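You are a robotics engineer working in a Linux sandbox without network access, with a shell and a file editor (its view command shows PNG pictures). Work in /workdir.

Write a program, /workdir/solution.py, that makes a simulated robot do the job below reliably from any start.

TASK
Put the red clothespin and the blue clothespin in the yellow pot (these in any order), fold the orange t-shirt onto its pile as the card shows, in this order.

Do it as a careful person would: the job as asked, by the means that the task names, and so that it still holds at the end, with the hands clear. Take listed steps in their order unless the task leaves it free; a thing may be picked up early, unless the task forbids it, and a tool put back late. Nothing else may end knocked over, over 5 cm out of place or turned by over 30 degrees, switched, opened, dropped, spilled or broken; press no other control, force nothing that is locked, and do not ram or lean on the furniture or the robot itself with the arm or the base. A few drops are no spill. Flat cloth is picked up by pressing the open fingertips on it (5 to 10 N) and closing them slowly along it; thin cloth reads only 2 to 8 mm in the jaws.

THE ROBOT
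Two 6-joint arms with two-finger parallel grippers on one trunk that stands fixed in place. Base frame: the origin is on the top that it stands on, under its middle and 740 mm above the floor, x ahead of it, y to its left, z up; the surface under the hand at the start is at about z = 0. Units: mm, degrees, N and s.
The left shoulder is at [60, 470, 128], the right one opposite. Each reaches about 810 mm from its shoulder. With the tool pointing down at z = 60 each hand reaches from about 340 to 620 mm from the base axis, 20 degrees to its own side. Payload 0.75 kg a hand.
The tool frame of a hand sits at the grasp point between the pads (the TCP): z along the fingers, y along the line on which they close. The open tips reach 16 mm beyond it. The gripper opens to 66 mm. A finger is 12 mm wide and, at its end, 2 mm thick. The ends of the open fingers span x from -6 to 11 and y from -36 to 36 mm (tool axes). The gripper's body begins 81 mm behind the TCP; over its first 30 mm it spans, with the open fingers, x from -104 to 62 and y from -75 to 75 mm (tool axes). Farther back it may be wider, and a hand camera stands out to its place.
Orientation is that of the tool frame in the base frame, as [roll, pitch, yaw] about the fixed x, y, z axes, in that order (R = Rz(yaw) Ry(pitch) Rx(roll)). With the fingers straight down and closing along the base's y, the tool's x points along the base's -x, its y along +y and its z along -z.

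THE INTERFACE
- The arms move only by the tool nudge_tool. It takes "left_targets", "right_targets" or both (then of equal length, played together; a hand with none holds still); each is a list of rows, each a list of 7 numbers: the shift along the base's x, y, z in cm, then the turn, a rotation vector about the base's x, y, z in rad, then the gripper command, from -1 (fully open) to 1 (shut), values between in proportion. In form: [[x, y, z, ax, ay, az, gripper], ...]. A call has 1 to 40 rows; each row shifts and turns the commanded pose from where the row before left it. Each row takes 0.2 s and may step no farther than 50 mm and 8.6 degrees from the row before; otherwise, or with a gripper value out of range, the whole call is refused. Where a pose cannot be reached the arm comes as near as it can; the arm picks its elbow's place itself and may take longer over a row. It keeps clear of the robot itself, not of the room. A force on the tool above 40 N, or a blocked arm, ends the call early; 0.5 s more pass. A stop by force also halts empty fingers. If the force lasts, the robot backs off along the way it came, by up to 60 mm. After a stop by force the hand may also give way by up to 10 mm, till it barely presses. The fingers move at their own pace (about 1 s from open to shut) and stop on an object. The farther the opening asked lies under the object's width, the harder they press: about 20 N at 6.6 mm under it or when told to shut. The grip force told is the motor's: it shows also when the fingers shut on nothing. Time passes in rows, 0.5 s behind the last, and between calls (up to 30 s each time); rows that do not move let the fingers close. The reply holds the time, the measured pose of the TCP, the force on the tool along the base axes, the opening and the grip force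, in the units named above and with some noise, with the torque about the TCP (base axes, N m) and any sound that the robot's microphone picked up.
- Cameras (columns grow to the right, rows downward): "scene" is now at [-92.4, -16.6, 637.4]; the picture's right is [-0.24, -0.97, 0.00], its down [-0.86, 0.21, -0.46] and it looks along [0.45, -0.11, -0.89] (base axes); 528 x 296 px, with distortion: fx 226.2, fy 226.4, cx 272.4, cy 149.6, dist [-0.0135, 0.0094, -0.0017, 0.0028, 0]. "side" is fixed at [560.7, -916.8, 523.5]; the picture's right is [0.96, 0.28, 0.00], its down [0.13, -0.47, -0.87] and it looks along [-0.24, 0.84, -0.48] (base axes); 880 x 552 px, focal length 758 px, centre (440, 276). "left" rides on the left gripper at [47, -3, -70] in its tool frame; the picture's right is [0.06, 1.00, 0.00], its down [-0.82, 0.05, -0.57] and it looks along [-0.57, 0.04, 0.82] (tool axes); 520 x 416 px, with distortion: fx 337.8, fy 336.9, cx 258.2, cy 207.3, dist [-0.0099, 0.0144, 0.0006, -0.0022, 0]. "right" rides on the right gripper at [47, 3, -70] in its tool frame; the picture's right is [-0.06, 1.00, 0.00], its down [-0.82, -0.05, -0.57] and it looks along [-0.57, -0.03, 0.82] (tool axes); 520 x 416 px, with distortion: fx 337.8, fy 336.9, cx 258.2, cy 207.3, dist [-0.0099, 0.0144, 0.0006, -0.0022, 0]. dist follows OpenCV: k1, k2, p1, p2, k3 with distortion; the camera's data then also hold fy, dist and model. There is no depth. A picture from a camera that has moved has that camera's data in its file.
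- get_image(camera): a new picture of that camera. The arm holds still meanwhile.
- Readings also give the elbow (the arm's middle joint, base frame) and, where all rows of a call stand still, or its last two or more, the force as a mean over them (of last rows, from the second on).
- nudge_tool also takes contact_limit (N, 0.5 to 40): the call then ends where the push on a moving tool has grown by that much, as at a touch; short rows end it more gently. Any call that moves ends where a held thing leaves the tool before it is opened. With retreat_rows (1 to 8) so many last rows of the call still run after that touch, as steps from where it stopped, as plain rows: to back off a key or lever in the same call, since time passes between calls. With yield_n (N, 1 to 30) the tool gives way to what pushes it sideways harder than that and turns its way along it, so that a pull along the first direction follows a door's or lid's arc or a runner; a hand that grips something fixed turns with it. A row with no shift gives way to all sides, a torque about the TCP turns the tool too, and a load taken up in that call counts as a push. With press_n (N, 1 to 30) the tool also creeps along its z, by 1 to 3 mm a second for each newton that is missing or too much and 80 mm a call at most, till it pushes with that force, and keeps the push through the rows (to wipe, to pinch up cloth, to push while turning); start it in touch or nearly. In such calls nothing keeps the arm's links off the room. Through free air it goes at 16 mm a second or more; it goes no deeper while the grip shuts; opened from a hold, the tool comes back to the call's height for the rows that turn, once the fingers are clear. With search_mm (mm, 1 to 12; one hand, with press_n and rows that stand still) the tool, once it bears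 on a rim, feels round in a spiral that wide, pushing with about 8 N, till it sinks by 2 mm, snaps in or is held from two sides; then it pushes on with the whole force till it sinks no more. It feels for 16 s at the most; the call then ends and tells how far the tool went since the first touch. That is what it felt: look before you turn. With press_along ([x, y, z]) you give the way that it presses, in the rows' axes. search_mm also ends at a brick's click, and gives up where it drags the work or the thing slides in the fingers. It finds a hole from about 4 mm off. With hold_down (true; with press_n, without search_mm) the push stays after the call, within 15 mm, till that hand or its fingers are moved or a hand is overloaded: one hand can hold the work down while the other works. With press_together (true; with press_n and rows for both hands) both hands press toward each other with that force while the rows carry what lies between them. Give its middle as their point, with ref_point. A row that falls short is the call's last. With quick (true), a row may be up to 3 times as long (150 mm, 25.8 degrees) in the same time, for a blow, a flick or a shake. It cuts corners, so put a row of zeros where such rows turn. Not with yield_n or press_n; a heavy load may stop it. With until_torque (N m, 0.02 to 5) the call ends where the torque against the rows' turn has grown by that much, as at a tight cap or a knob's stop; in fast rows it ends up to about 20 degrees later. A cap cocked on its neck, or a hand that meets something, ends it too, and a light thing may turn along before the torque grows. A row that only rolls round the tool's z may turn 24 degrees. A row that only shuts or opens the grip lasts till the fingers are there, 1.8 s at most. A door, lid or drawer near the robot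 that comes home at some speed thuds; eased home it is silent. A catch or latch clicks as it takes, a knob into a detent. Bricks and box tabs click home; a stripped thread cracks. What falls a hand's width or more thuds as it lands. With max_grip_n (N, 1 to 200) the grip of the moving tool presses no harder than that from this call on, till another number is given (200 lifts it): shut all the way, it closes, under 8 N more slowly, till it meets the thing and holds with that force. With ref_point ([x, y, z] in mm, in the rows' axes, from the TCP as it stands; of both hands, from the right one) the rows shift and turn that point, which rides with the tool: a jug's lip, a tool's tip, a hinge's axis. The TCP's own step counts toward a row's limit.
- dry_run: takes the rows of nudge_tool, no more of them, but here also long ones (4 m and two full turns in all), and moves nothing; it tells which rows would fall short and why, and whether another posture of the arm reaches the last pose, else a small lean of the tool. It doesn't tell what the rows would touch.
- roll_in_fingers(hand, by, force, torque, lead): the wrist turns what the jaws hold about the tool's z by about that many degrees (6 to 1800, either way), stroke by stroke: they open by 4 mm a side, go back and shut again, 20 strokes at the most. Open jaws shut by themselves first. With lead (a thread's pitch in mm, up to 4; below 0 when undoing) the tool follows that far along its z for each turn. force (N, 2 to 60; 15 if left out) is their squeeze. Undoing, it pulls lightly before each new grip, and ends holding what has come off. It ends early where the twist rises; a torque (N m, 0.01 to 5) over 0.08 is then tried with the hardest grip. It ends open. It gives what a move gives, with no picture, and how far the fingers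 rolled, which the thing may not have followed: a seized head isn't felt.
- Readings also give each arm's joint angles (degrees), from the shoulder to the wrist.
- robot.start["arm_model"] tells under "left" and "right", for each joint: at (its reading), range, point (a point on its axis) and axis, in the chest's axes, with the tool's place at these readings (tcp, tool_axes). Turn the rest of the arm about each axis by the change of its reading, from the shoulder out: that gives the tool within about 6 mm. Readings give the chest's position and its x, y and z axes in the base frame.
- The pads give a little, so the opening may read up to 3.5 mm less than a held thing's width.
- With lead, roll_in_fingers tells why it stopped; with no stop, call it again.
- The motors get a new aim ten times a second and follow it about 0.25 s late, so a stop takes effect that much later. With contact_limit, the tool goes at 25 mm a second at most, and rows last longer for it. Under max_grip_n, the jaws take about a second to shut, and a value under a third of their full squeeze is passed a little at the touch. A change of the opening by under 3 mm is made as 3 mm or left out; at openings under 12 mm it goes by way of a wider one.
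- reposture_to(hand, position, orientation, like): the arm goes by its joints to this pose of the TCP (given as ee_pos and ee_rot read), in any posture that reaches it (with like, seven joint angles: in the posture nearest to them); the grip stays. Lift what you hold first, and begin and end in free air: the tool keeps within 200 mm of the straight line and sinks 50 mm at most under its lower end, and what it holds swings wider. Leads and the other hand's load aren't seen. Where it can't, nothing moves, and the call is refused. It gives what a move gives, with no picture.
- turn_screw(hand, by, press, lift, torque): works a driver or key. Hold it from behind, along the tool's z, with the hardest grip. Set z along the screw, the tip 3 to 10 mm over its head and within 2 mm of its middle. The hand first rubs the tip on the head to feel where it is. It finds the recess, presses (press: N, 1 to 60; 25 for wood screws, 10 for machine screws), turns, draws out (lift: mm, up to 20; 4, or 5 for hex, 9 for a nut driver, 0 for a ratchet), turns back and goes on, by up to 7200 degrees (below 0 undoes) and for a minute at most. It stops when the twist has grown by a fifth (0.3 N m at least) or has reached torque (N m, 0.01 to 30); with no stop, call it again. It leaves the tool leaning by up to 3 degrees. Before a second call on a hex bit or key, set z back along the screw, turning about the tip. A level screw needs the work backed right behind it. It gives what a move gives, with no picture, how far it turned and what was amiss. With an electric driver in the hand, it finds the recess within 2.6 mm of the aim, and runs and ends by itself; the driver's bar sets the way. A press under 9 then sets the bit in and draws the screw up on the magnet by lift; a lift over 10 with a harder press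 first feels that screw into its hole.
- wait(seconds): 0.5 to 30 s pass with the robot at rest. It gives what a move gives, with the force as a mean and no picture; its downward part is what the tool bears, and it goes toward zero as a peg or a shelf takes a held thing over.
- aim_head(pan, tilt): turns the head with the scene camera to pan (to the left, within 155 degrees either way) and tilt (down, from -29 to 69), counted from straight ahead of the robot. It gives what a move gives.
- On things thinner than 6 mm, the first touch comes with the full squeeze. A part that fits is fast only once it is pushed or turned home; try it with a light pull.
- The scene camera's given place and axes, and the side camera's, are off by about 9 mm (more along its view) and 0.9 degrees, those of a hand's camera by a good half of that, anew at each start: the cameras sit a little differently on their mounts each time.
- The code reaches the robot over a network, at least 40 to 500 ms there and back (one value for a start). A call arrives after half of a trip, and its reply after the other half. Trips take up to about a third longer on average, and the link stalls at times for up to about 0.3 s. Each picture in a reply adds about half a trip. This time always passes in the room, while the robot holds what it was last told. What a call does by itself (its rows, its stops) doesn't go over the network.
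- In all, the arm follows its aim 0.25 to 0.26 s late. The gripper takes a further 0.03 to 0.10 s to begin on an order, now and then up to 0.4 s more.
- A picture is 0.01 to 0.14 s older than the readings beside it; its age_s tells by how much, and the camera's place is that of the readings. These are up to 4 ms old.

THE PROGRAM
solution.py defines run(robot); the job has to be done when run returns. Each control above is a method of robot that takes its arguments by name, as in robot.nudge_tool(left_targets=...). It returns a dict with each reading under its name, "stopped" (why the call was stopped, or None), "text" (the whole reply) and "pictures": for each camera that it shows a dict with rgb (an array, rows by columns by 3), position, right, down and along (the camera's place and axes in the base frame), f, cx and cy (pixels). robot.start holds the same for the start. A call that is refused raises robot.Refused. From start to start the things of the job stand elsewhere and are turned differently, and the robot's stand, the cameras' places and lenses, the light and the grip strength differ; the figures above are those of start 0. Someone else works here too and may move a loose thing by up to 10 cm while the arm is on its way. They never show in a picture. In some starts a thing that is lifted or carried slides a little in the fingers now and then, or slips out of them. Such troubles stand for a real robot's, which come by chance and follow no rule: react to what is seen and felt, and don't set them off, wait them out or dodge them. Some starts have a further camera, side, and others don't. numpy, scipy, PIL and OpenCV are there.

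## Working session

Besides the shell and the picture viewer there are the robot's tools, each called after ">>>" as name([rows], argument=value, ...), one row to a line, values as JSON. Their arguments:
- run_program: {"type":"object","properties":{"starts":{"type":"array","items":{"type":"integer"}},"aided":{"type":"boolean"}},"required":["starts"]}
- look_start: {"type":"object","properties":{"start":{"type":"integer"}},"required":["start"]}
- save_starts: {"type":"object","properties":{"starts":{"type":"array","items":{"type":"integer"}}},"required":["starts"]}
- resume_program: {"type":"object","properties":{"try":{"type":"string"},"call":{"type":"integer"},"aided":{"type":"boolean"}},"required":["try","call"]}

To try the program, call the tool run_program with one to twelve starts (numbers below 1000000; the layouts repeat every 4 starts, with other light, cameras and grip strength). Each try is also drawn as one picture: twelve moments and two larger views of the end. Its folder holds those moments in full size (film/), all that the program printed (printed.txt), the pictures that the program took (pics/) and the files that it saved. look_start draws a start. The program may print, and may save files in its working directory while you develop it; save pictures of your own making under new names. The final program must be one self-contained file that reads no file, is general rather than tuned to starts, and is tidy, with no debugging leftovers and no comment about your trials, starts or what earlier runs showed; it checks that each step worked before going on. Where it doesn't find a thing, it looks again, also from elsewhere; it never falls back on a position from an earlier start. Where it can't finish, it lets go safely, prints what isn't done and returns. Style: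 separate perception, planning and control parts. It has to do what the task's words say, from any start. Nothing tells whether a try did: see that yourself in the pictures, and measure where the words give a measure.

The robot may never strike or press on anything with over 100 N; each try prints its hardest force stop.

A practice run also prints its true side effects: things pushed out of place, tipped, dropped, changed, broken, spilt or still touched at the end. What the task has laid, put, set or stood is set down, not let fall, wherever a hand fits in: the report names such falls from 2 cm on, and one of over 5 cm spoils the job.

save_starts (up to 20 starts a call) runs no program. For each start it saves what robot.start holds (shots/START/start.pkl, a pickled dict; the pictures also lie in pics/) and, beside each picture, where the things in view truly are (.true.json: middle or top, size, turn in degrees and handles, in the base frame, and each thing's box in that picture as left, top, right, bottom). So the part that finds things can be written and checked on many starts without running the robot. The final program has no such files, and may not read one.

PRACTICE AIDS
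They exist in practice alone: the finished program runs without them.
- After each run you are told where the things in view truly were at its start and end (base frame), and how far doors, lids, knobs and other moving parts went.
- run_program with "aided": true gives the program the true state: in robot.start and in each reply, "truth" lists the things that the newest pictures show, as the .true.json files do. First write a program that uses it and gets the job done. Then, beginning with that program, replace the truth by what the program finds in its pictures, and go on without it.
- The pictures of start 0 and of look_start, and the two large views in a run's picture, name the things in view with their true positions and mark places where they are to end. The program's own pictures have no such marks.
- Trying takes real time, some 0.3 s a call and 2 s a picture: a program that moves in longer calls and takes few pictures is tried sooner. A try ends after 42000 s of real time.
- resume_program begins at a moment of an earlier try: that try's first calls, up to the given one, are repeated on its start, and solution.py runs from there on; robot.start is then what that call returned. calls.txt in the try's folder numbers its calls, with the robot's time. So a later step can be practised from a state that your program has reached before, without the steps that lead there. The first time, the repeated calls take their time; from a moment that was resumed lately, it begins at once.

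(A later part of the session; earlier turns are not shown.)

```bash
cd /workdir && cat p/3planning.py
```

```text
# ================================================================ planning: the arms' reach

HANDS = ('left', 'right')
SIDE = {'left': 1., 'right': -1.}
OTHER = {'left': 'right', 'right': 'left'}
SHOULDER = {hand: np.array([60., 470. * SIDE[hand], 128.]) for hand in HANDS}
UPPER_ARM, FOREARM, HAND = 306., 300., 216.
TIP = 16.           # the fingertips lie this far beyond the TCP
OPENING = 66.
EMPTY, FIRM = .1, 1.3       # what shut fingers read with nothing in them, and at least with a good hold on cloth
ROLL_RANGE = 166.
LONG_REACH = 575.   # beyond it a hand cannot point straight down at the top
UPRIGHT = np.zeros(2)

Pose = namedtuple('Pose', 'at turn gap', defaults=(None,) * 3)      # at: the point between the fingertips
# deeper: how the grasp is shifted after a miss; firm: what the shut fingers read with all the layers wanted
Grasp = namedtuple('Grasp', 'at yaw gap deeper lean height firm', defaults=(np.zeros(2), UPRIGHT, 18., FIRM))


def leaned(turn, lean):
    """Swings the fingertips toward a level vector, by as many degrees as it is long."""
    return spun(point(-turned(lean), 0) * math.pi / 180) @ turn


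def orient(yaw, lean=UPRIGHT):
    """Fingers down, closing across the heading yaw; then leaned."""
    return leaned(spun(UP * math.radians(yaw)) @ np.diag([-1., 1., -1.]), lean)


def yaw_of(turn):
    return heading(turn[:, 1]) - 90


def outward(hand, at):
    return unit(at[:2] - SHOULDER[hand][:2])


def joints(hand, at, turn):
    """Elbow-up joint angles: base, shoulder, elbow, forearm roll, wrist pitch, tool roll."""
    wrist = at - HAND * turn[:, 2] - SHOULDER[hand]
    span = norm(wrist)
    if not 150 < span < UPPER_ARM + FOREARM - 4:
        return None
    line = math.atan2(math.hypot(*wrist[:2]), wrist[2])
    upper = line - math.acos((UPPER_ARM ** 2 + span ** 2 - FOREARM ** 2) / (2 * UPPER_ARM * span))
    fore = line + math.acos((FOREARM ** 2 + span ** 2 - UPPER_ARM ** 2) / (2 * FOREARM * span))
    base = heading(wrist)
    ahead = compass(base)
    forearm = np.array([point(ahead * math.cos(fore), -math.sin(fore)), point(turned(ahead), 0),
                        point(ahead * math.sin(fore), math.cos(fore))])
    tool = forearm @ turn
    shoulder = math.degrees(upper) - 11.3
    return np.array([base, shoulder, math.degrees(fore) - shoulder, heading((tool[0, 2], -tool[1, 2])),
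                     math.degrees(math.acos(min(1., max(-1., tool[2, 2])))), heading((-tool[2, 0], -tool[2, 1]))])


def slack(hand, at, turn):
    """Degrees left before a joint's end, a straight elbow or a straight wrist."""
    angles = joints(hand, at, turn)
    if angles is None:
        return -90.
    _, shoulder, elbow, roll, pitch, _ = angles
    return min(70 - shoulder, shoulder + 100, elbow - 34, 170 - elbow, 160 - abs(roll), pitch - 14, 125 - pitch)


def tool_roll(hand, pose):
    angles = joints(hand, pose.at, pose.turn)
    return 0. if angles is None else angles[5]


def unwound(hand, before, pose):
    """The pose, rolled back as far as it would wind the wrist past its end."""
    start = tool_roll(hand, before)
    roll = start + wrap(tool_roll(hand, pose) - start)
    excess = roll - np.clip(roll, -ROLL_RANGE, ROLL_RANGE)
    return pose._replace(turn=pose.turn @ spun(UP * math.radians(excess)))


def reaching(hand, at, turn, way=None):
    """The turn, leaned along a way no farther than the arm needs to get there."""
    way = outward(hand, at) if way is None else way
    best, most = turn, slack(hand, at, turn)
    for degrees in [*range(2, 110, 2), *range(-2, -40, -2)]:
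        if most > 5:
            break
        tried = leaned(turn, way * degrees)
        left = slack(hand, at, tried)
        if left > most + .5:
            best, most = tried, left
    return best


def stance(hand, xy, z, yaw, lean=UPRIGHT, gap=None):
    """A pose within reach; what lean the reach asks for keeps both fingertips level, if it can."""
    at = point(xy, z)
    share = compass(yaw) @ outward(hand, at)
    turn = reaching(hand, at, orient(yaw, lean), compass(yaw) * np.sign(share) if abs(share) > .7 else None)
    return Pose(at, turn if slack(hand, at, turn) > 5 else reaching(hand, at, orient(yaw, lean)), gap)


def parked(hand):
    """Out of the head camera's sight of the top's middle, pot and pile."""
    return Pose(np.array([200., 400. * SIDE[hand], 285.]), orient(-40 * SIDE[hand]), OPENING)


def yaw_for(hand, at, closing):
    """The yaw at which the jaws close along a direction, with the wrist least rolled."""
    ahead = heading(outward(hand, at))
    return ahead + wrap(heading(closing) + 90 - ahead, 180)


def grasp_along(hand, at, closing, gap, deeper, **more):
    return Grasp(at, yaw_for(hand, at, closing), gap, deeper, **more)


def tilts(hand, at, closing):
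    """Whether a long reach would lean the hand so that only one of its open fingertips gets down."""
    return norm(at - SHOULDER[hand][:2]) > LONG_REACH and abs(closing @ outward(hand, at)) > .7


def can_pinch(hand, at, edge, reach=690.):
    return 175 < norm(at - SHOULDER[hand][:2]) < reach and at[0] < edge - 12 and norm(at) > 95


# ================================================================ planning: spreading the shirt

HEM_HAND, COLLAR_HAND = 'left', 'right'
DIAGONAL = 460.     # between the grasps on a hem corner and on the opposite sleeve
HEAP_AREA = 46000.
SURE_FIT = 480.

# How the shirt is held by two hands: their distance, how far it hangs down from them, the y of the
# hem hand, and for each hand the x at which it lets go and how much higher it goes than the other.
Drape = namedtuple('Drape', 'span depth hem_y ends lifts')


def free_lane(pot, pile):
    """The y range that pot and pile leave free."""
    ys = np.concatenate([box.corners()[:, 1] for box in (pot, pile) if box])
    return ys[ys < 0].max(initial=-330.), ys[ys > 0].min(initial=360.) - 10


def heap_grasp(mask, edge, pile):
    """A hand and a place well inside the cloth, as near to the top's middle as may be."""
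    depth = cv2.distanceTransform(mask.astype(np.uint8), cv2.DIST_L2, 5) * CELL
    merit = np.minimum(depth, 60) - .15 * np.linalg.norm(GRID - (280, -40), axis=-1)
    merit[~mask | (GRID[..., 0] > edge - 25) | (np.linalg.norm(GRID, axis=-1) < 100)] = -1e3
    at = GRID[np.unravel_index(merit.argmax(), merit.shape)]
    hand = COLLAR_HAND if can_pinch(COLLAR_HAND, at, edge, 620) else HEM_HAND
    return hand, Grasp(at, heading(outward(hand, at)), OPENING, height=40. + PILE_HEIGHT * (pile.beyond(at) < 30))


def tip_grasp(hand, tip, inward):
    """One finger beyond the tip and one on the cloth, or one on either side where that keeps them level."""
    if tilts(hand, tip, inward):
        return grasp_along(hand, tip + inward * 22, turned(inward), 50., 12 * inward)
    return grasp_along(hand, tip + inward * 12, inward, 50., 12 * inward)


def stray_grasp(mask, edge, attempt):
    """For cloth of unknown shape: a hand and an outlying tip, which is sought another way at each attempt."""
    way = compass((0, -45, 0, 45)[attempt % 4])
    for hand in HANDS[::-1] if way[1] < 0 else HANDS:
        tip, inward = tip_of(mask, lambda rim: rim @ way - [1e3 * (not can_pinch(hand, at, edge)) for at in rim])
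        if can_pinch(hand, tip, edge):
            return hand, tip_grasp(hand, tip, inward)
    raise Trouble('the t-shirt lies out of reach')


def hang_pose(hand, z=540.):
    xy = np.array([370., -65. * SIDE[hand]])
    return stance(hand, xy, z, heading(outward(hand, xy)))


def trail_way(hand, length, lane, to_the_end):
    """Lays the hanging shirt down so that its lowest tip ends alone, where the other hand reaches it."""
    top = np.clip(length + 15, 220, 540)
    xy = np.array([165., np.clip(190. * SIDE[hand], lane[0] + 80, lane[1] - 80)])
    heights = [max(top - 250, 60)] + [45] * to_the_end
    return [hang_pose(hand, top)] + [stance(hand, xy, z, heading(outward(hand, xy))) for z in heights]


def sleeve_grasp(fit, side):
    """On a sleeve's upper edge, a little beyond the shoulder seam; None unless that lies flat and free."""
    uv = 182 * side, 350
    at, overlap = fit.place(*uv), fit.overlap(*uv)
    worse, better = sorted(fit.seen(part, side) for part in ('sleeve', 'cuff'))
    if fit.score + 100 * worse < SURE_FIT + 20 or better < .6 or overlap > -5 or fit.crease.depth(at) < 70:
        return None
    out = fit.way(*uv, (.55 * side, .84))
    if tilts(COLLAR_HAND, at, out):
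        return grasp_along(COLLAR_HAND, at - 4 * out, turned(outward(COLLAR_HAND, at)), 40., -6 * out)
    if overlap > -40:
        return grasp_along(COLLAR_HAND, at + 6 * out, out, 34., -3 * out)
    far = norm(at - SHOULDER[COLLAR_HAND][:2]) > LONG_REACH
    return grasp_along(COLLAR_HAND, at, out if far else fit.way(*uv, (.94 * side, .34)), 44., -6 * out)


def hem_grasp(mask, fit, side, gap=44.):
    """On a hem corner that lies flat and free, or is drawn out to a tip at the crease; else None."""
    uv = 156 * side, 0
    corner = fit.place(*uv)
    flat = fit.crease.depth(corner) > 70
    out, within = (fit.way(*uv, (.7 * side, -.7)), 45) if flat else (unit(corner - fit.place(0, 200)), 100)
    places = [corner] + [fit.place(110 * side, 0)] * int(fit.crease.depth(corner) > 150)     # a far corner may lag

    def astray(points):
        return np.min([np.linalg.norm(points - at, axis=-1) for at in places], 0) > within

    tip, inward = tip_of(mask, lambda points: points @ out - 1e3 * astray(points))
    if fit.score < SURE_FIT or astray(tip) or flat and fit.overlap(143 * side, 16) > -15:
        return None
    if flat and norm(tip - SHOULDER[HEM_HAND][:2]) < 600:
        return grasp_along(HEM_HAND, tip + fit.way(*uv, (-gap / 4 * side, 14)), fit.way(*uv, (1, 0)), gap, -5 * out)
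    return tip_grasp(HEM_HAND, tip, inward)


def side_grasps(mask, fit, edge, gap=44.):
    """A hem corner and the sleeve of the same side, if the hands that are to hold them reach them."""
    for side in (1, -1):
        grasps = {HEM_HAND: hem_grasp(mask, fit, side, gap), COLLAR_HAND: sleeve_grasp(fit, side)}
        if all(grasp and can_pinch(hand, grasp.at, edge) for hand, grasp in grasps.items()):
            line = grasps[COLLAR_HAND].at - grasps[HEM_HAND].at
            if 280 < norm(line) < 400 and abs(wrap(heading(line) + 90)) < 75:
                return grasps
    return None


def corner_grasp(mask, fit, edge):
    """A sleeve for the collar hand or a hem corner for the hem hand; the shirt then hangs by a diagonal."""
    sides = sorted((1, -1), key=lambda side: -fit.place(156 * side, 0)[0])
    options = [(COLLAR_HAND, sleeve_grasp(fit, side)) for side in sides]
    options += [(HEM_HAND, hem_grasp(mask, fit, side)) for side in sides]
    return next(((hand, grasp) for hand, grasp in options if grasp and can_pinch(hand, grasp.at, edge)), None)


def diagonal_drape(lane, reached=DIAGONAL):
    """Where the soft arms fell short of the span they hold less than a diagonal, and so they ease off."""
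    span = max(DIAGONAL - 5 * max(DIAGONAL - 16 - reached, 0), 345.)
    hem_y = min(max(DIAGONAL / 2, lane[0] + 35 + DIAGONAL), lane[1] - 20) - (DIAGONAL - span) / 2
    return Drape(span, 320., hem_y, dict.fromkeys(HANDS, 135.), dict.fromkeys(HANDS, 0.))


def side_drape(grasps, lane):
    span = np.clip(norm(grasps[HEM_HAND].at - grasps[COLLAR_HAND].at) + 10, 342, 356)
    hem_y = min(max(200., lane[0] + 12 + SHIRT_LENGTH), lane[1] - 15) - 14
    return Drape(span, 405., hem_y, {HEM_HAND: 98., COLLAR_HAND: 68.}, {HEM_HAND: 0., COLLAR_HAND: 50.})


def drape_y(hand, drape):
    return drape.hem_y - drape.span * (hand != HEM_HAND)


def raising_ways(held, drape, edge):
    """Lifts the shirt by both hands and hangs it beyond the top's edge."""
    line = (held[HEM_HAND].at - held[COLLAR_HAND].at)[:2]
    swing = wrap(90 - heading(line))
    middle = ((held[HEM_HAND].at + held[COLLAR_HAND].at)[:2] / 2 + (edge - 110, drape.hem_y - drape.span / 2)) / 2
    ways = {}
    for hand, (at, turn, _) in held.items():
        yaw = yaw_of(turn)
        between = middle + compass(heading(line) + .7 * swing) * SIDE[hand] * min(norm(line), drape.span) / 2
        hanging = stance(hand, (edge + 45, drape_y(hand, drape)), drape.depth + drape.lifts[hand] / 2, yaw + swing)
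        ways[hand] = [stance(hand, at, max(at[2], 60), yaw), stance(hand, between, .55 * drape.depth, yaw + .7 * swing),
                      stance(hand, hanging.at - (105, 5 * SIDE[hand], 0), hanging.at[2], yaw + swing), hanging]
    return ways


def laying_ways(held, drape, edge):
    """Draws the hanging shirt back over the top's edge, which smooths it."""
    ways = {}
    for hand, pose in held.items():
        y, lift, low = drape_y(hand, drape), drape.lifts[hand], .53 * drape.depth
        ways[hand] = [stance(hand, (x, y - inward * SIDE[hand]), z, yaw_of(pose.turn)) for x, inward, z in (
            (edge + 50, 0, low + lift), (edge - 60 - .6 * lift, 0, .46 * low + .9 * lift),
            (edge - 200 - .8 * lift, 0, 44 + .4 * lift), (drape.ends[hand], 4, 16))]
    return ways


def lies_flat(fit, held, leeway):
    """Spread out, with the hem on the hem hand's side and both hands on the near edge."""
    hem, sleeve = (fit.frame.local(held[hand].at[:2]) for hand in (HEM_HAND, COLLAR_HAND))
    parts = fit.seen('hem', 1, (156, 0)), fit.seen('side', 1), fit.seen('sleeve', 1), fit.seen('shoulder', 1)
    return (abs(wrap(heading(fit.frame.up) + 90)) < 12 and min(parts) > .75 and abs(fit.frame.scale - 1.02) < .055
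            and all(np.abs(hem - (-135, 20)) < 30 + leeway) and all(np.abs(sleeve - (-163, 350)) < 36 + leeway))


# ================================================================ planning: folding

NEAR, FAR = -1, 1       # the shirt's sides, by the sign of u
CHEST_HALF = 85.        # half the folded shirt's width
HEM_HALF = {NEAR: 68., FAR: 62.}    # the hem ends beneath and spreads on the way, so it is made narrower
SPARE = {NEAR: 8.5, FAR: 5.5}       # by how much a fold comes to lie within the line aimed at
HEM_FROM, HEM_TO = 22., 343.        # the v at which the hem is taken and laid down
SLEEVE_HOLD = -162.     # the u at which the collar hand holds the flat shirt
FLAP_GAP = 32.          # a small opening gathers little of a flap
STRIP_ROWS = np.arange(50., 331., 20.)

# leans: each hand's own; backward: added on the way; steep: how soon the hands rise to their full arch
Fold = namedtuple('Fold', 'ends height leans backward steep')


def fold_line(side, v):
    return side * np.interp(v, (20, 350), (HEM_HALF[side], CHEST_HALF))


def strip_misses(mask, frame):
    """By how much, along u, each edge misses its fold line, in each row."""
    edges = np.array([edges_at(mask, frame, v=v) for v in STRIP_ROWS]).T
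    return {side: edge - fold_line(side, STRIP_ROWS) for side, edge in zip((NEAR, FAR), edges)}


def centred(mask, frame):
    """The frame, moved to the middle of the strip's chest; the near shoulder will open a little when it hangs."""
    middle = np.mean([edges_at(mask, frame, v=v) for v in STRIP_ROWS[-6:]])
    return frame._replace(origin=frame.place(middle - 3, 0))


def collar_hand_error(frame, held):
    """How much farther along u the collar hand is than it reads, judged by its hold on the flat shirt."""
    return np.clip(.3 * (SLEEVE_HOLD - frame.local(held[COLLAR_HAND].at[:2])[0]), -7, 7)


def side_fold(frame, held, side, error):
    """Takes the held edge to its mirror image across that side's fold line."""
    hem, chest = (frame.place(fold_line(side, v) + SPARE[side] * side, v) for v in (20, 350))
    line = Line(hem, turned(unit(chest - hem)))
    ends = {hand: line.mirrored(pose.at[:2]) for hand, pose in held.items()}
    ends[COLLAR_HAND] -= 2 * error * frame.across
    return Fold(ends, 17., dict.fromkeys(HANDS, UPRIGHT), 30., 6.)


def hem_fold(mask, frame):
    """Each hand takes one folded edge by the hem, with all its layers; returns the grasps and the fold."""
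    edges = dict(zip((NEAR, FAR), edges_at(mask, frame, v=HEM_FROM + 3)))
    shift = -np.mean(list(edges.values()))
    grasps, ends = {}, {}
    for hand, side in ((HEM_HAND, FAR), (COLLAR_HAND, NEAR)):
        inward = -side * frame.across
        grasps[hand] = grasp_along(hand, frame.place(edges[side] - 12 * side, HEM_FROM), inward, 50., 4 * inward,
                                   lean=17 * inward, height=24., firm=2.3)
        ends[hand] = frame.place(edges[side] + shift - 9 * side, HEM_TO)
    return grasps, Fold(ends, 34., {hand: grasp.lean for hand, grasp in grasps.items()}, 0., 2.5)


def fold_ways(held, fold):
    """An arch from each hand to its end, the hand leaning back from what it lays down."""
    ways = {}
    for hand, (at, turn, _) in held.items():
        travel = fold.ends[hand] - at[:2]
        ways[hand] = []
        for part in np.arange(1, 7) / 6:
            arch = .39 * norm(travel) * math.sin(math.pi * part) * min(fold.steep * part, 1)
            ways[hand].append(stance(hand, at[:2] + travel * (1 - math.cos(math.pi * part)) / 2,
                                     12 + (fold.height - 12) * part + arch,
                                     yaw_of(turn), fold.leans[hand] - unit(travel) * fold.backward * part))
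    return ways


def packet_lengths(mask, frame):
    """From the collar to the folded end, on either side."""
    return [frame.scale * (SHIRT_LENGTH - edges_at(mask, frame, u=side * CARRY_HALF)[0]) for side in (NEAR, FAR)]


def packet_faults(mask, frame, pile):
    """By how much a shirt with its hem folded up is skewed, too long or short, and too wide."""
    lengths = packet_lengths(mask, frame)
    u, v = frame.local(GRID[mask]).T
    return abs(lengths[0] - lengths[1]), abs(np.mean(lengths) - pile.length), np.abs(u).max() - CHEST_HALF


# ================================================================ planning: onto the pile

DOCK_X, DOCK_HEADING = 288., -13.       # where both hands reach the pile
CARRY_HALF = 62.    # half the distance between the hands on the folded end
CARRY_LEAN = 20.
CARRY_DEPTH = 14.   # how far within the folded end they hold it
END_LEAD = 4.       # how far the folded end is ahead of the fingertips that draw it
SLANT = .04         # a slope to the pile's axis that is left alone, as steering skews the folded end


def packet_grasps(mask, frame):
    """The folded end, to either side of the collar's axis, with one finger of each hand scooping under it."""
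    grasps = {}
    for hand in HANDS:
        u = SIDE[hand] * CARRY_HALF / frame.scale
        grasps[hand] = Grasp(frame.place(u, edges_at(mask, frame, u=u)[0] + CARRY_DEPTH), heading(frame.across), 54.,
                             8 * frame.up, frame.way(-SIDE[hand] * (CARRY_LEAN - 2), 20), 34., 4.4)
    return grasps


def dock_for(grasps, pile):
    """The pile's place beside the folded shirt, with room for the hands between them."""
    y = max(grasp.at[1] for grasp in grasps.values()) + 82 + pile.width / 2
    return pile._replace(middle=np.array([DOCK_X, max(y, 130.)]), axis=compass(DOCK_HEADING))


def carry_pair(middle, z, yaw, lean=UPRIGHT):
    """Both hands side by side, leaned apart so that their bodies clear each other."""
    return {hand: stance(hand, middle + SIDE[hand] * CARRY_HALF * compass(yaw), z, yaw,
                         lean - SIDE[hand] * CARRY_LEAN * compass(yaw)) for hand in HANDS}


def pair_over(pile, along, above, lean):
    return carry_pair(pile.middle + along * pile.axis, PILE_HEIGHT + above, heading(turned(pile.axis)), -lean * pile.axis)


def packet_ways(grasps, frame, pile):
    """Lifts the folded end, turns the chest to the robot and leans the shirt against the pile's near edge."""
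    start = np.mean([grasp.at for grasp in grasps.values()], 0)
    top = norm(frame.place(0, SHIRT_LENGTH) - start) + 38
    yaw, last_yaw = heading(frame.across), heading(turned(pile.axis))
    lifted, before = start + 60 * frame.up, pile.middle - 172 * pile.axis
    pairs = [carry_pair(start + 25 * frame.up, 90, yaw), carry_pair(lifted, 190, yaw), carry_pair(lifted, top, yaw)]
    pairs += [carry_pair(lifted + (before - lifted) * part, top, yaw + (last_yaw - yaw) * part)
              for part in (.25, .5, .75, 1)]
    pairs += [pair_over(pile, -148, top - 40, 0), pair_over(pile, -86, 140, 10)]
    return {hand: [pair[hand] for pair in pairs] for hand in HANDS}


def drawing_pairs(pile, length):
    """The stops at which a folded shirt of some length is drawn farther onto the pile, till it lies on its middle."""
    last = .6 * length - 19
    return [pair_over(pile, *stop) for stop in ((14, 76, 25), (last - 30, 40, 38), (last, 36, 40), (last, 26, 40))]


def drawing_misses(mask, frame, goals, held):
    """How each hand has to shift for the drawn shirt to be as far on as planned, and along the pile's middle."""
    end = np.mean([edges_at(mask, frame, u=side * (CARRY_HALF - 14))[1] for side in (NEAR, FAR)])
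    slope, aside = midline(mask, frame, -85, end - 25)
    short = frame.local(goals['left'].at[:2])[1] + END_LEAD - end
    skew = (held['left'].at - held['right'].at)[:2] @ frame.up / 2
    steer = np.clip(skew + CARRY_HALF * (slope - np.clip(slope, -SLANT, SLANT)), -5, 5) - skew
    return {hand: np.clip(point(frame.way(-aside, short + SIDE[hand] * steer), max(goal.at[2] - held[hand].at[2], 0)), -25, 25)
            for hand, goal in goals.items()}


def lay_faults(mask, pile):
    """By how much a shirt on the pile differs from it in size, misses its edges, and sticks out of its own box."""
    frame, (rim, normals) = Frame(pile.middle, pile.axis), rim_of(mask)
    local = frame.local(rim)
    full = np.array([pile.width + 14, pile.length + 18])        # with its rounded sides and its collar's points
    misses = np.array([local.max(0), -local.min(0)]) - full / 2
    up = unit(frame.way(midline(mask, frame, -85, 85)[0], 1))
    sticking = max((rim @ way).max() - np.percentile(rim[normals @ way > .9] @ way, percent)
                   for way, percent in ((up, 60), (-up, 60), (turned(up), 30), (-turned(up), 30)))      # a flare counts
    return np.array([np.abs(misses.sum(0)).max(), np.abs(misses).max(), sticking])


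def pile_track(pile, goal):
    """The places on the arc that takes the pile nearest to a goal; pushed on a long side, it goes square to that."""
    travel = goal.middle[1] - pile.middle[1]

    def place(turn, part):
        chord = turned(compass(heading(pile.axis) + turn * part / 2))
        return pile._replace(middle=pile.middle + chord * travel * part / chord[1],
                             axis=compass(heading(pile.axis) + turn * part))

    def miss(turn):
        end = place(turn, 1)
        return math.hypot(norm(end.middle - goal.middle), 3 * wrap(heading(end.axis) - heading(goal.axis)))

    best = min(np.linspace(-1, 1, 31) * math.degrees(abs(travel) / 400), key=miss)
    return [place(best, part) for part in np.linspace(0, 1, 2 + int(abs(travel) / 35))]


def pile_push(pile, goal):
    """A hand, its touches on the pile's side, each with the way into it, and where they leave the pile."""
    track = pile_track(pile, goal)
    sign = math.copysign(1, goal.middle[1] - pile.middle[1])
    touches = [(place.middle - sign * turned(place.axis) * (place.width / 2 + 4), sign * turned(place.axis))
               for place in track]
    if sign < 0 or touches[0][0][1] > 130:
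        return 'left', touches, track[-1]
    count = sum(at[1] < 178 for at, _ in touches)
    return 'right', touches[:count], track[count - 1]
```

```bash
cd /workdir && cat p/5task.py
```

```text
# ================================================================ the job

PATIENCE = 1100.    # seconds, after which the shirt is not spread anew
LAY_LIMITS = np.array([25., 25., 15.])      # for the size, the edges and what sticks out
LAY_MARGINS = np.array([4., 5., 0.])        # kept from these limits as long as there is time to fold again


class Job:
    """Looks, has the steps planned and done, and checks each of them."""

    def __init__(self, robot):
        self.arms = Arms(robot)
        self.camera = ()
        self.edge = None
        self.pile = None
        self.pile_home = None
        self.pile_away = False
        self.load = None        # the outline of the shirt while it lies on the pile
        self.clearance = 4.     # of the fingertips over the top when they push the pile
        self.guesses = 0        # grasps in a row at cloth whose shape was not made out
        self.neat = False       # whether the shirt was left on the pile within the limits

    # ---------------------------------------------------------------- looking

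    def look(self):
        return Scene(View(self.arms.picture('scene'), *self.camera), self.edge)

    def hand_look(self, hand):
        return Scene(View(self.arms.picture(hand)), self.edge)

    def find(self, what, finder):
        """A scene and what the finder sees in it; if need be the head is turned for another look."""
        for pan, tilt in ((None, None), (0, 60), (-25, 55), (25, 55)):
            if pan is not None:
                self.arms.aim_head(pan, tilt)
            scene = self.look()
            found = finder(scene)
            if pan:
                self.arms.aim_head()
            if found is not None:
                return scene, found
        raise Trouble(f'{what} is not in sight')

    def shirt(self, *heights):
        return self.find('the t-shirt', lambda scene: scene.shirt(*heights))

    def get_ready(self):
        """Clears the view; where the pile stands on the right, the job is done in mirror image."""
        arms = self.arms
        arms.aim_head()
        arms.move({hand: [Pose(point(at[:2] - 60 * outward(hand, at), max(at[2], 200))), parked(hand)]
                   for hand, (at, _, _) in arms.held().items()}, spin=60)
        if self.find('the pile', Scene.pile)[1].middle[1] < 0:
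            arms.mirror()

    def calibrate(self):
        """Shows the head camera the fingertips at some places, to learn how it sits on its mount."""
        arms = self.arms
        picture = arms.picture('scene')
        view = View(picture)
        scene = Scene(view)
        heap, self.edge = scene.shirt(70), scene.edge
        tips, pixels = [], []
        for x, y in ((150, 115), (130, 200), (255, 215), (385, 185)):
            spots = {hand: np.array([x, y * SIDE[hand]]) for hand in HANDS}
            spots = {hand: spot for hand, spot in spots.items()
                     if heap is None or area(heap) > HEAP_AREA or np.linalg.norm(GRID[heap] - spot, axis=1).min() > 40}
            if not spots:
                continue
            aways = {hand: unit(spot - view.eye[:2]) for hand, spot in spots.items()}
            arms.move({hand: [stance(hand, spot, z, heading(aways[hand]), -22 * aways[hand], 0.) for z in (140, 72)]
                       for hand, spot in spots.items()}, speed=300, spin=70)
            shown = View(arms.picture('scene'))
            for hand in spots:
                pixel = find_fingertips(shown, arms.at(hand), arms.turn(hand))
                if pixel is not None:
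                    tips.append(arms.at(hand))
                    pixels.append(pixel)
            arms.move({hand: [Pose(arms.aim[hand].at + 70 * UP)] for hand in spots}, speed=300)
        arms.park()
        if len(tips) < 3:
            raise Trouble('the fingertips were not seen')
        self.camera = fit_camera(picture, np.array(tips), np.array(pixels))
        self.edge = self.look().front_edge()

    # ---------------------------------------------------------------- the clothespins

    def pick_pin(self, hand, colour, pin, floor):
        """Grips a pin that lies at some height; returns its box as the hand's camera saw it, pointing as the hand does."""
        arms = self.arms
        for _ in range(4):
            yaw = yaw_for(hand, pin.middle, turned(pin.axis))
            arms.move({hand: [stance(hand, pin.middle - 22 * compass(yaw), floor + z, yaw, gap=46.) for z in (116, 46)]},
                      spin=60)
            seen = self.hand_look(hand).pin(colour, floor + 13)
            if seen is None:
                raise Trouble(f'the {colour} clothespin is no longer there')
            pin, before = seen, pin
            if norm(pin.middle - before.middle) < 30:
                break
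        yaw = yaw_for(hand, pin.middle, turned(pin.axis))
        arms.move({hand: [stance(hand, pin.middle - (arms.at(hand) - arms.aim[hand].at)[:2], floor + 32, yaw)]})
        arms.settle({hand: point(pin.middle, floor + 30)}, 2)
        arms.move({hand: [Pose(arms.aim[hand].at - 25 * UP)]}, speed=100)
        arms.settle({hand: point(pin.middle, floor + 5)})
        arms.move({hand: [Pose(gap=0)]}, max_grip_n=14)
        if not 7 < arms.gap(hand) < 26:
            arms.move({hand: [Pose(gap=46.)]})
            raise Trouble(f'the {colour} clothespin was missed')
        return pin._replace(axis=compass(yaw))

    def aim_at_pot(self, hand, colour, pin, pot, aside):
        """Brings the held pin over the pot; returns where the fingertips have to go down."""
        arms = self.arms
        for _ in range(3):
            pot = pot.facing(pin.axis)
            beside = aside * turned(pot.axis)
            arms.carry({hand: [stance(hand, pot.middle + beside, 66, heading(pot.axis))]}, speed=160)
            way = self.hand_look(hand).way_into_pot(colour, arms.at(hand), pin, pot)
            if way is not None and norm(way + beside) < 28:
                return arms.at(hand)[:2] + way + beside
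            arms.carry({hand: [stance(hand, pin.middle, 66, heading(pin.axis))]}, speed=160)
            pot = self.find('the pot', Scene.pot)[1]
        raise Trouble('the pot is not under the hand')

    def look_into(self, pot):
        """Looks from above with a hand's camera."""
        hand = min(HANDS, key=lambda hand: norm(pot.middle - SHOULDER[hand][:2]))
        way = pot.facing(outward(hand, pot.middle)).axis
        self.arms.move({hand: [stance(hand, pot.middle - 18 * way, 165, heading(way), -20 * way)]}, spin=60)
        scene = self.hand_look(hand)
        self.arms.park([hand])
        return scene

    def put_pin(self, colour, aside):
        arms = self.arms
        scene, pot = self.find('the pot', Scene.pot)
        outside = pot.beyond(GRID) > 4
        pin = scene.pin(colour, within=outside)
        if pin is None:
            above = self.look_into(pot)
            if above.in_pot(colour):
                return
            pin = above.pin(colour, POT_HEIGHT / 2) or self.find(
                f'the {colour} clothespin', lambda scene: scene.pin(colour, within=outside))[1]
        floor = POT_HEIGHT / 2 if pot.beyond(pin.middle) < 0 else 0.
        hand = min(HANDS, key=lambda hand: max(norm(at - SHOULDER[hand][:2]) for at in (pin.middle, pot.middle)))
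        pin = self.pick_pin(hand, colour, pin, floor)
        spot, height = pin.middle, arms.at(hand)[2]
        try:
            arms.carry({hand: [Pose(arms.aim[hand].at + (58 - floor / 2) * UP)]}, speed=160)
            spot = self.aim_at_pot(hand, colour, pin, pot, aside)
            height -= floor
        finally:
            if arms.holds(hand):
                arms.set_pin(hand, spot, height)
        if not self.look_into(self.find('the pot', Scene.pot)[1]).in_pot(colour):
            raise Trouble(f'the {colour} clothespin does not lie in the pot')

    # ---------------------------------------------------------------- spreading the shirt

    def unfold(self, hand, at_corner, lane):
        """Takes the lowest tip, hand after hand, until the shirt is held by a diagonal, and lays it out."""
        arms = self.arms
        for turn in range(6):
            arms.carry({hand: [Pose(arms.aim[hand].at + 100 * UP), hang_pose(hand)]}, spin=50)
            length = self.look().hanging_length(arms.at(hand))
            ready = at_corner and length > 430 - 10 * turn
            arms.carry({hand: trail_way(hand, length, lane, not ready)}, speed=220, spin=50)
            held, other = arms.at(hand)[:2], OTHER[hand]
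            if not ready:
                arms.let_go([hand], 50.)
            tip, inward = tip_of(self.shirt(4)[1], lambda points: points @ compass(-58 * SIDE[hand]))
            if not can_pinch(other, tip, self.edge, 700) or ready and norm(tip - held) < 190:
                raise Trouble('the lowest tip lies out of reach')
            arms.pinch({other: tip_grasp(other, tip, inward)})
            if ready:
                return self.lay_by_diagonal(lane)
            hand, at_corner = other, True
        raise Trouble('the t-shirt does not come loose')

    def lay_by_diagonal(self, lane):
        """Draws the hands apart and lays the shirt down."""
        arms = self.arms
        arms.carry(raising_ways(arms.held(), diagonal_drape(lane), self.edge), speed=220)
        drape = diagonal_drape(lane, norm(arms.at(HEM_HAND) - arms.at(COLLAR_HAND)))
        arms.carry(laying_ways(arms.held(), drape, self.edge), speed=190)
        arms.let_go(HANDS)

    def lay_by_side(self, grasps, lane):
        """Turns the shirt over like a page and draws it flat; the hands keep their hold."""
        arms, drape = self.arms, side_drape(grasps, lane)
        arms.pinch(grasps)
        arms.carry(raising_ways(arms.held(), drape, self.edge), speed=220)
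        arms.carry(laying_ways(arms.held(), drape, self.edge), speed=190)

    def take_up(self, mask, fit, pot, lane):
        """Lifts the shirt by the best place that offers, and lays it out anew."""
        clear = mask if pot is None else mask & (pot.beyond(GRID) > 35)
        on_pile = area(mask & (self.pile.beyond(GRID) < 0)) > 3000
        heaped = on_pile or area(mask) < HEAP_AREA and self.arms.misses % 2 == 0
        if heaped:
            hand, grasp = heap_grasp(clear, self.edge, self.pile)
            self.arms.grab(hand, grasp)
        else:
            corner = None if self.arms.misses else corner_grasp(mask, fit, self.edge)
            hand, grasp = corner or stray_grasp(clear, self.edge, self.guesses)
            self.guesses = 0 if corner else self.guesses + 1
            self.arms.pinch({hand: grasp})
        self.unfold(hand, not heaped, lane)

    def spread(self):
        """Brings the shirt flat and face down; returns its frame while the hands still hold its near edge."""
        laid, wrinkles = 0, 7.5     # the longer it takes, the less is asked
        while self.arms.time() < PATIENCE:
            scene, mask = self.shirt(4)
            pot = scene.pot()
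            fit, lane = fit_shirt(mask), free_lane(pot, self.pile)
            grasps = side_grasps(mask, fit, self.edge)
            if grasps is None or self.arms.misses > 1:
                self.take_up(mask, fit, pot, lane)
                continue
            self.lay_by_side(grasps, lane)
            laid, self.guesses = laid + 1, 0
            scene, mask = self.shirt(4)
            fit = fit_shirt(mask)
            if lies_flat(fit, self.arms.held(), min(2 * laid, 16)) and not scene.shows_print(fit.frame):
                if scene.wrinkles(fit.frame) < wrinkles:
                    return fit.frame
                wrinkles += 4
            self.arms.let_go(HANDS)
        raise Trouble('the t-shirt does not come to lie flat')

    # ---------------------------------------------------------------- folding

    def fold(self, fold):
        """Carries what the hands hold over to the fold's ends and lets go; returns the shirt's patch."""
        arms = self.arms
        way = unit(fold.ends[HEM_HAND] - arms.at(HEM_HAND)[:2])
        arms.carry(fold_ways(arms.held(), fold), speed=140)
        arms.settle({hand: point(end, fold.height) for hand, end in fold.ends.items()}, 4)
        arms.let_go(HANDS, 16., point(18 * way, 14))
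        return self.shirt(2, 12)[1]

    def fold_up(self):
        """Spreads and folds the shirt; returns its landmarks and its frame."""
        arms = self.arms
        frame = self.spread()
        error = collar_hand_error(frame, arms.held())
        mask = self.fold(side_fold(frame, arms.held(), NEAR, error))
        fit = fit_shirt(mask)
        grasps = side_grasps(mask, fit, self.edge, FLAP_GAP)
        if grasps is None or fit.frame.up @ frame.up < .97 or np.abs(strip_misses(mask, fit.frame)[NEAR]).max() > 22:
            raise Trouble('the near side did not fold in')
        marks = Landmarks(mask, fit.frame, lasting_part)
        arms.pinch(grasps)
        frame = marks.track(self.shirt(2, 12)[1], fit.frame)
        mask = self.fold(side_fold(frame, arms.held(), FAR, error))
        frame = marks.track(mask, frame)
        if np.abs(strip_misses(mask, frame)[FAR]).max() > 25:
            raise Trouble('the far side did not fold in')
        frame = centred(mask, frame)
        marks = Landmarks(mask, frame, lasting_part)
        grasps, fold = hem_fold(mask, frame)
        arms.pinch(grasps)
        frame = marks.track(self.fold(fold), frame, CHEST_PRINT[1])
        if max(packet_faults(self.shirt(4, 30)[1], frame, self.pile)) > 35:
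            raise Trouble('the hem did not fold up squarely')
        return marks, frame

    # ---------------------------------------------------------------- the pile

    def track_pile(self):
        """Takes the pile's place from a picture; while the shirt covers it, from how that has moved."""
        scene, pile = self.look(), self.pile
        box, mask = scene.pile(), scene.shirt_on_pile()
        if box and max(abs(box.length - pile.length), abs(box.width - pile.width)) < 15:
            self.pile = pile._replace(middle=box.middle, axis=box.axis)
        elif mask is not None and self.load:
            frame = self.load.follow(mask, pile.axis)
            self.pile = pile._replace(middle=frame.origin, axis=frame.up)
        elif mask is not None and pile.beyond(GRID[mask].mean(0)) < 0:
            self.load = Landmarks(mask, Frame(pile.middle, pile.axis))

    def slide_pile(self, goal):
        for _ in range(5):
            self.track_pile()
            if abs(goal.middle[1] - self.pile.middle[1]) < 20:
                return
            hand, touches, end = pile_push(self.pile, goal)
            try:
                self.arms.push(hand, touches, self.clearance)
            except Trouble:
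                self.clearance = min(self.clearance + 2, 9)     # leaned fingers that rub the top dig in
                raise
            self.pile = end
        raise Trouble('the pile does not slide')

    def draw_onto_pile(self, length):
        """Draws the held shirt on, stop by stop, and corrects the hands by where it is seen to be."""
        arms, frame = self.arms, Frame(self.pile.middle, self.pile.axis)
        shifts = dict.fromkeys(HANDS, np.zeros(3))
        for pair in drawing_pairs(self.pile, length):
            arms.carry({hand: [pose._replace(at=pose.at + shifts[hand])] for hand, pose in pair.items()}, speed=150)
            between = (arms.at('left') + arms.at('right')) / 2
            mask = self.find('the t-shirt', lambda scene: scene.shirt_on_slope(frame, between))[1]
            shifts = {hand: shifts[hand] + miss for hand, miss in drawing_misses(mask, frame, pair, arms.held()).items()}
        arms.let_go(HANDS, 22., point(30 * self.pile.axis, 8))

    def lay_on_pile(self, marks, frame):
        arms = self.arms
        self.pile = self.find('the pile', Scene.pile)[1]
        self.pile_home, self.pile_away, self.load = self.pile_home or self.pile, True, None
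        self.slide_pile(dock_for(packet_grasps(self.shirt(4, 16)[1], frame), self.pile))
        mask = self.shirt(4, 16)[1]
        frame = marks.track(mask, frame, CHEST_PRINT[1])
        grasps = packet_grasps(mask, frame)
        arms.pinch(grasps)
        arms.carry(packet_ways(grasps, frame, self.pile), speed=150)
        self.pile = self.pile._replace(middle=self.pile.middle + 2 * self.pile.axis)
        self.draw_onto_pile(np.mean(packet_lengths(mask, frame)))

    def check_lay(self):
        """Has an untidy shirt folded again; the less time is left for that, the worse it has to be."""
        scene, mask = self.find('the t-shirt', Scene.shirt_on_pile)
        faults = lay_faults(mask, self.pile)
        print('on the pile: size off by {:.0f} mm, edges by {:.0f} mm, sticking out by {:.0f} mm'.format(*faults))
        lateness = 2 * self.arms.time() / PATIENCE
        if any(faults > (LAY_LIMITS * lateness if lateness > 1 else LAY_LIMITS - LAY_MARGINS)) or scene.pile(5000):
            raise Trouble('the t-shirt does not lie neatly on the pile')
        self.neat = all(faults <= LAY_LIMITS)

    def put_pile_back(self):
        if self.pile_away:
            self.slide_pile(self.pile_home)
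            self.pile_away = False

    def do_shirt(self):
        self.put_pile_back()
        self.pile = self.pile or self.find('the pile', Scene.pile)[1]
        self.lay_on_pile(*self.fold_up())
        self.check_lay()

    # ---------------------------------------------------------------- all of it

    def insist(self, step, tries, until=math.inf):
        """Tells whether a step worked within so many tries and so much time; after a failure the hands let go."""
        for _ in range(tries):
            try:
                step()
                return True
            except (Trouble, ValueError, IndexError) as trouble:        # the last two: a picture that makes no sense
                print('trouble:', trouble)
                self.recover()
            if self.arms.time() > until:
                break
        return False

    def recover(self):
        for _ in range(3):
            try:
                return self.arms.set_down(-90. if self.pile_away else 0.)
            except Trouble as trouble:
                print('trouble:', trouble)

    def do(self):
        """Returns what is left undone."""
        self.insist(self.get_ready, 2)
        self.insist(self.calibrate, 2)
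        undone = [f'the {colour} clothespin is not in the pot' for colour, aside in (('blue', 16), ('red', -16))
                  if not self.insist(lambda: self.put_pin(colour, aside), 4)]
        self.insist(self.do_shirt, 20, PATIENCE)
        if not self.neat:
            undone.append('the t-shirt is not folded neatly on its pile')
        if not self.insist(self.put_pile_back, 3):
            undone.append('the pile is not back in its place')
        return undone


def run(robot):
    undone = Job(robot).do()
    print('Not done: ' + '; '.join(undone) if undone else 'Done.')
```

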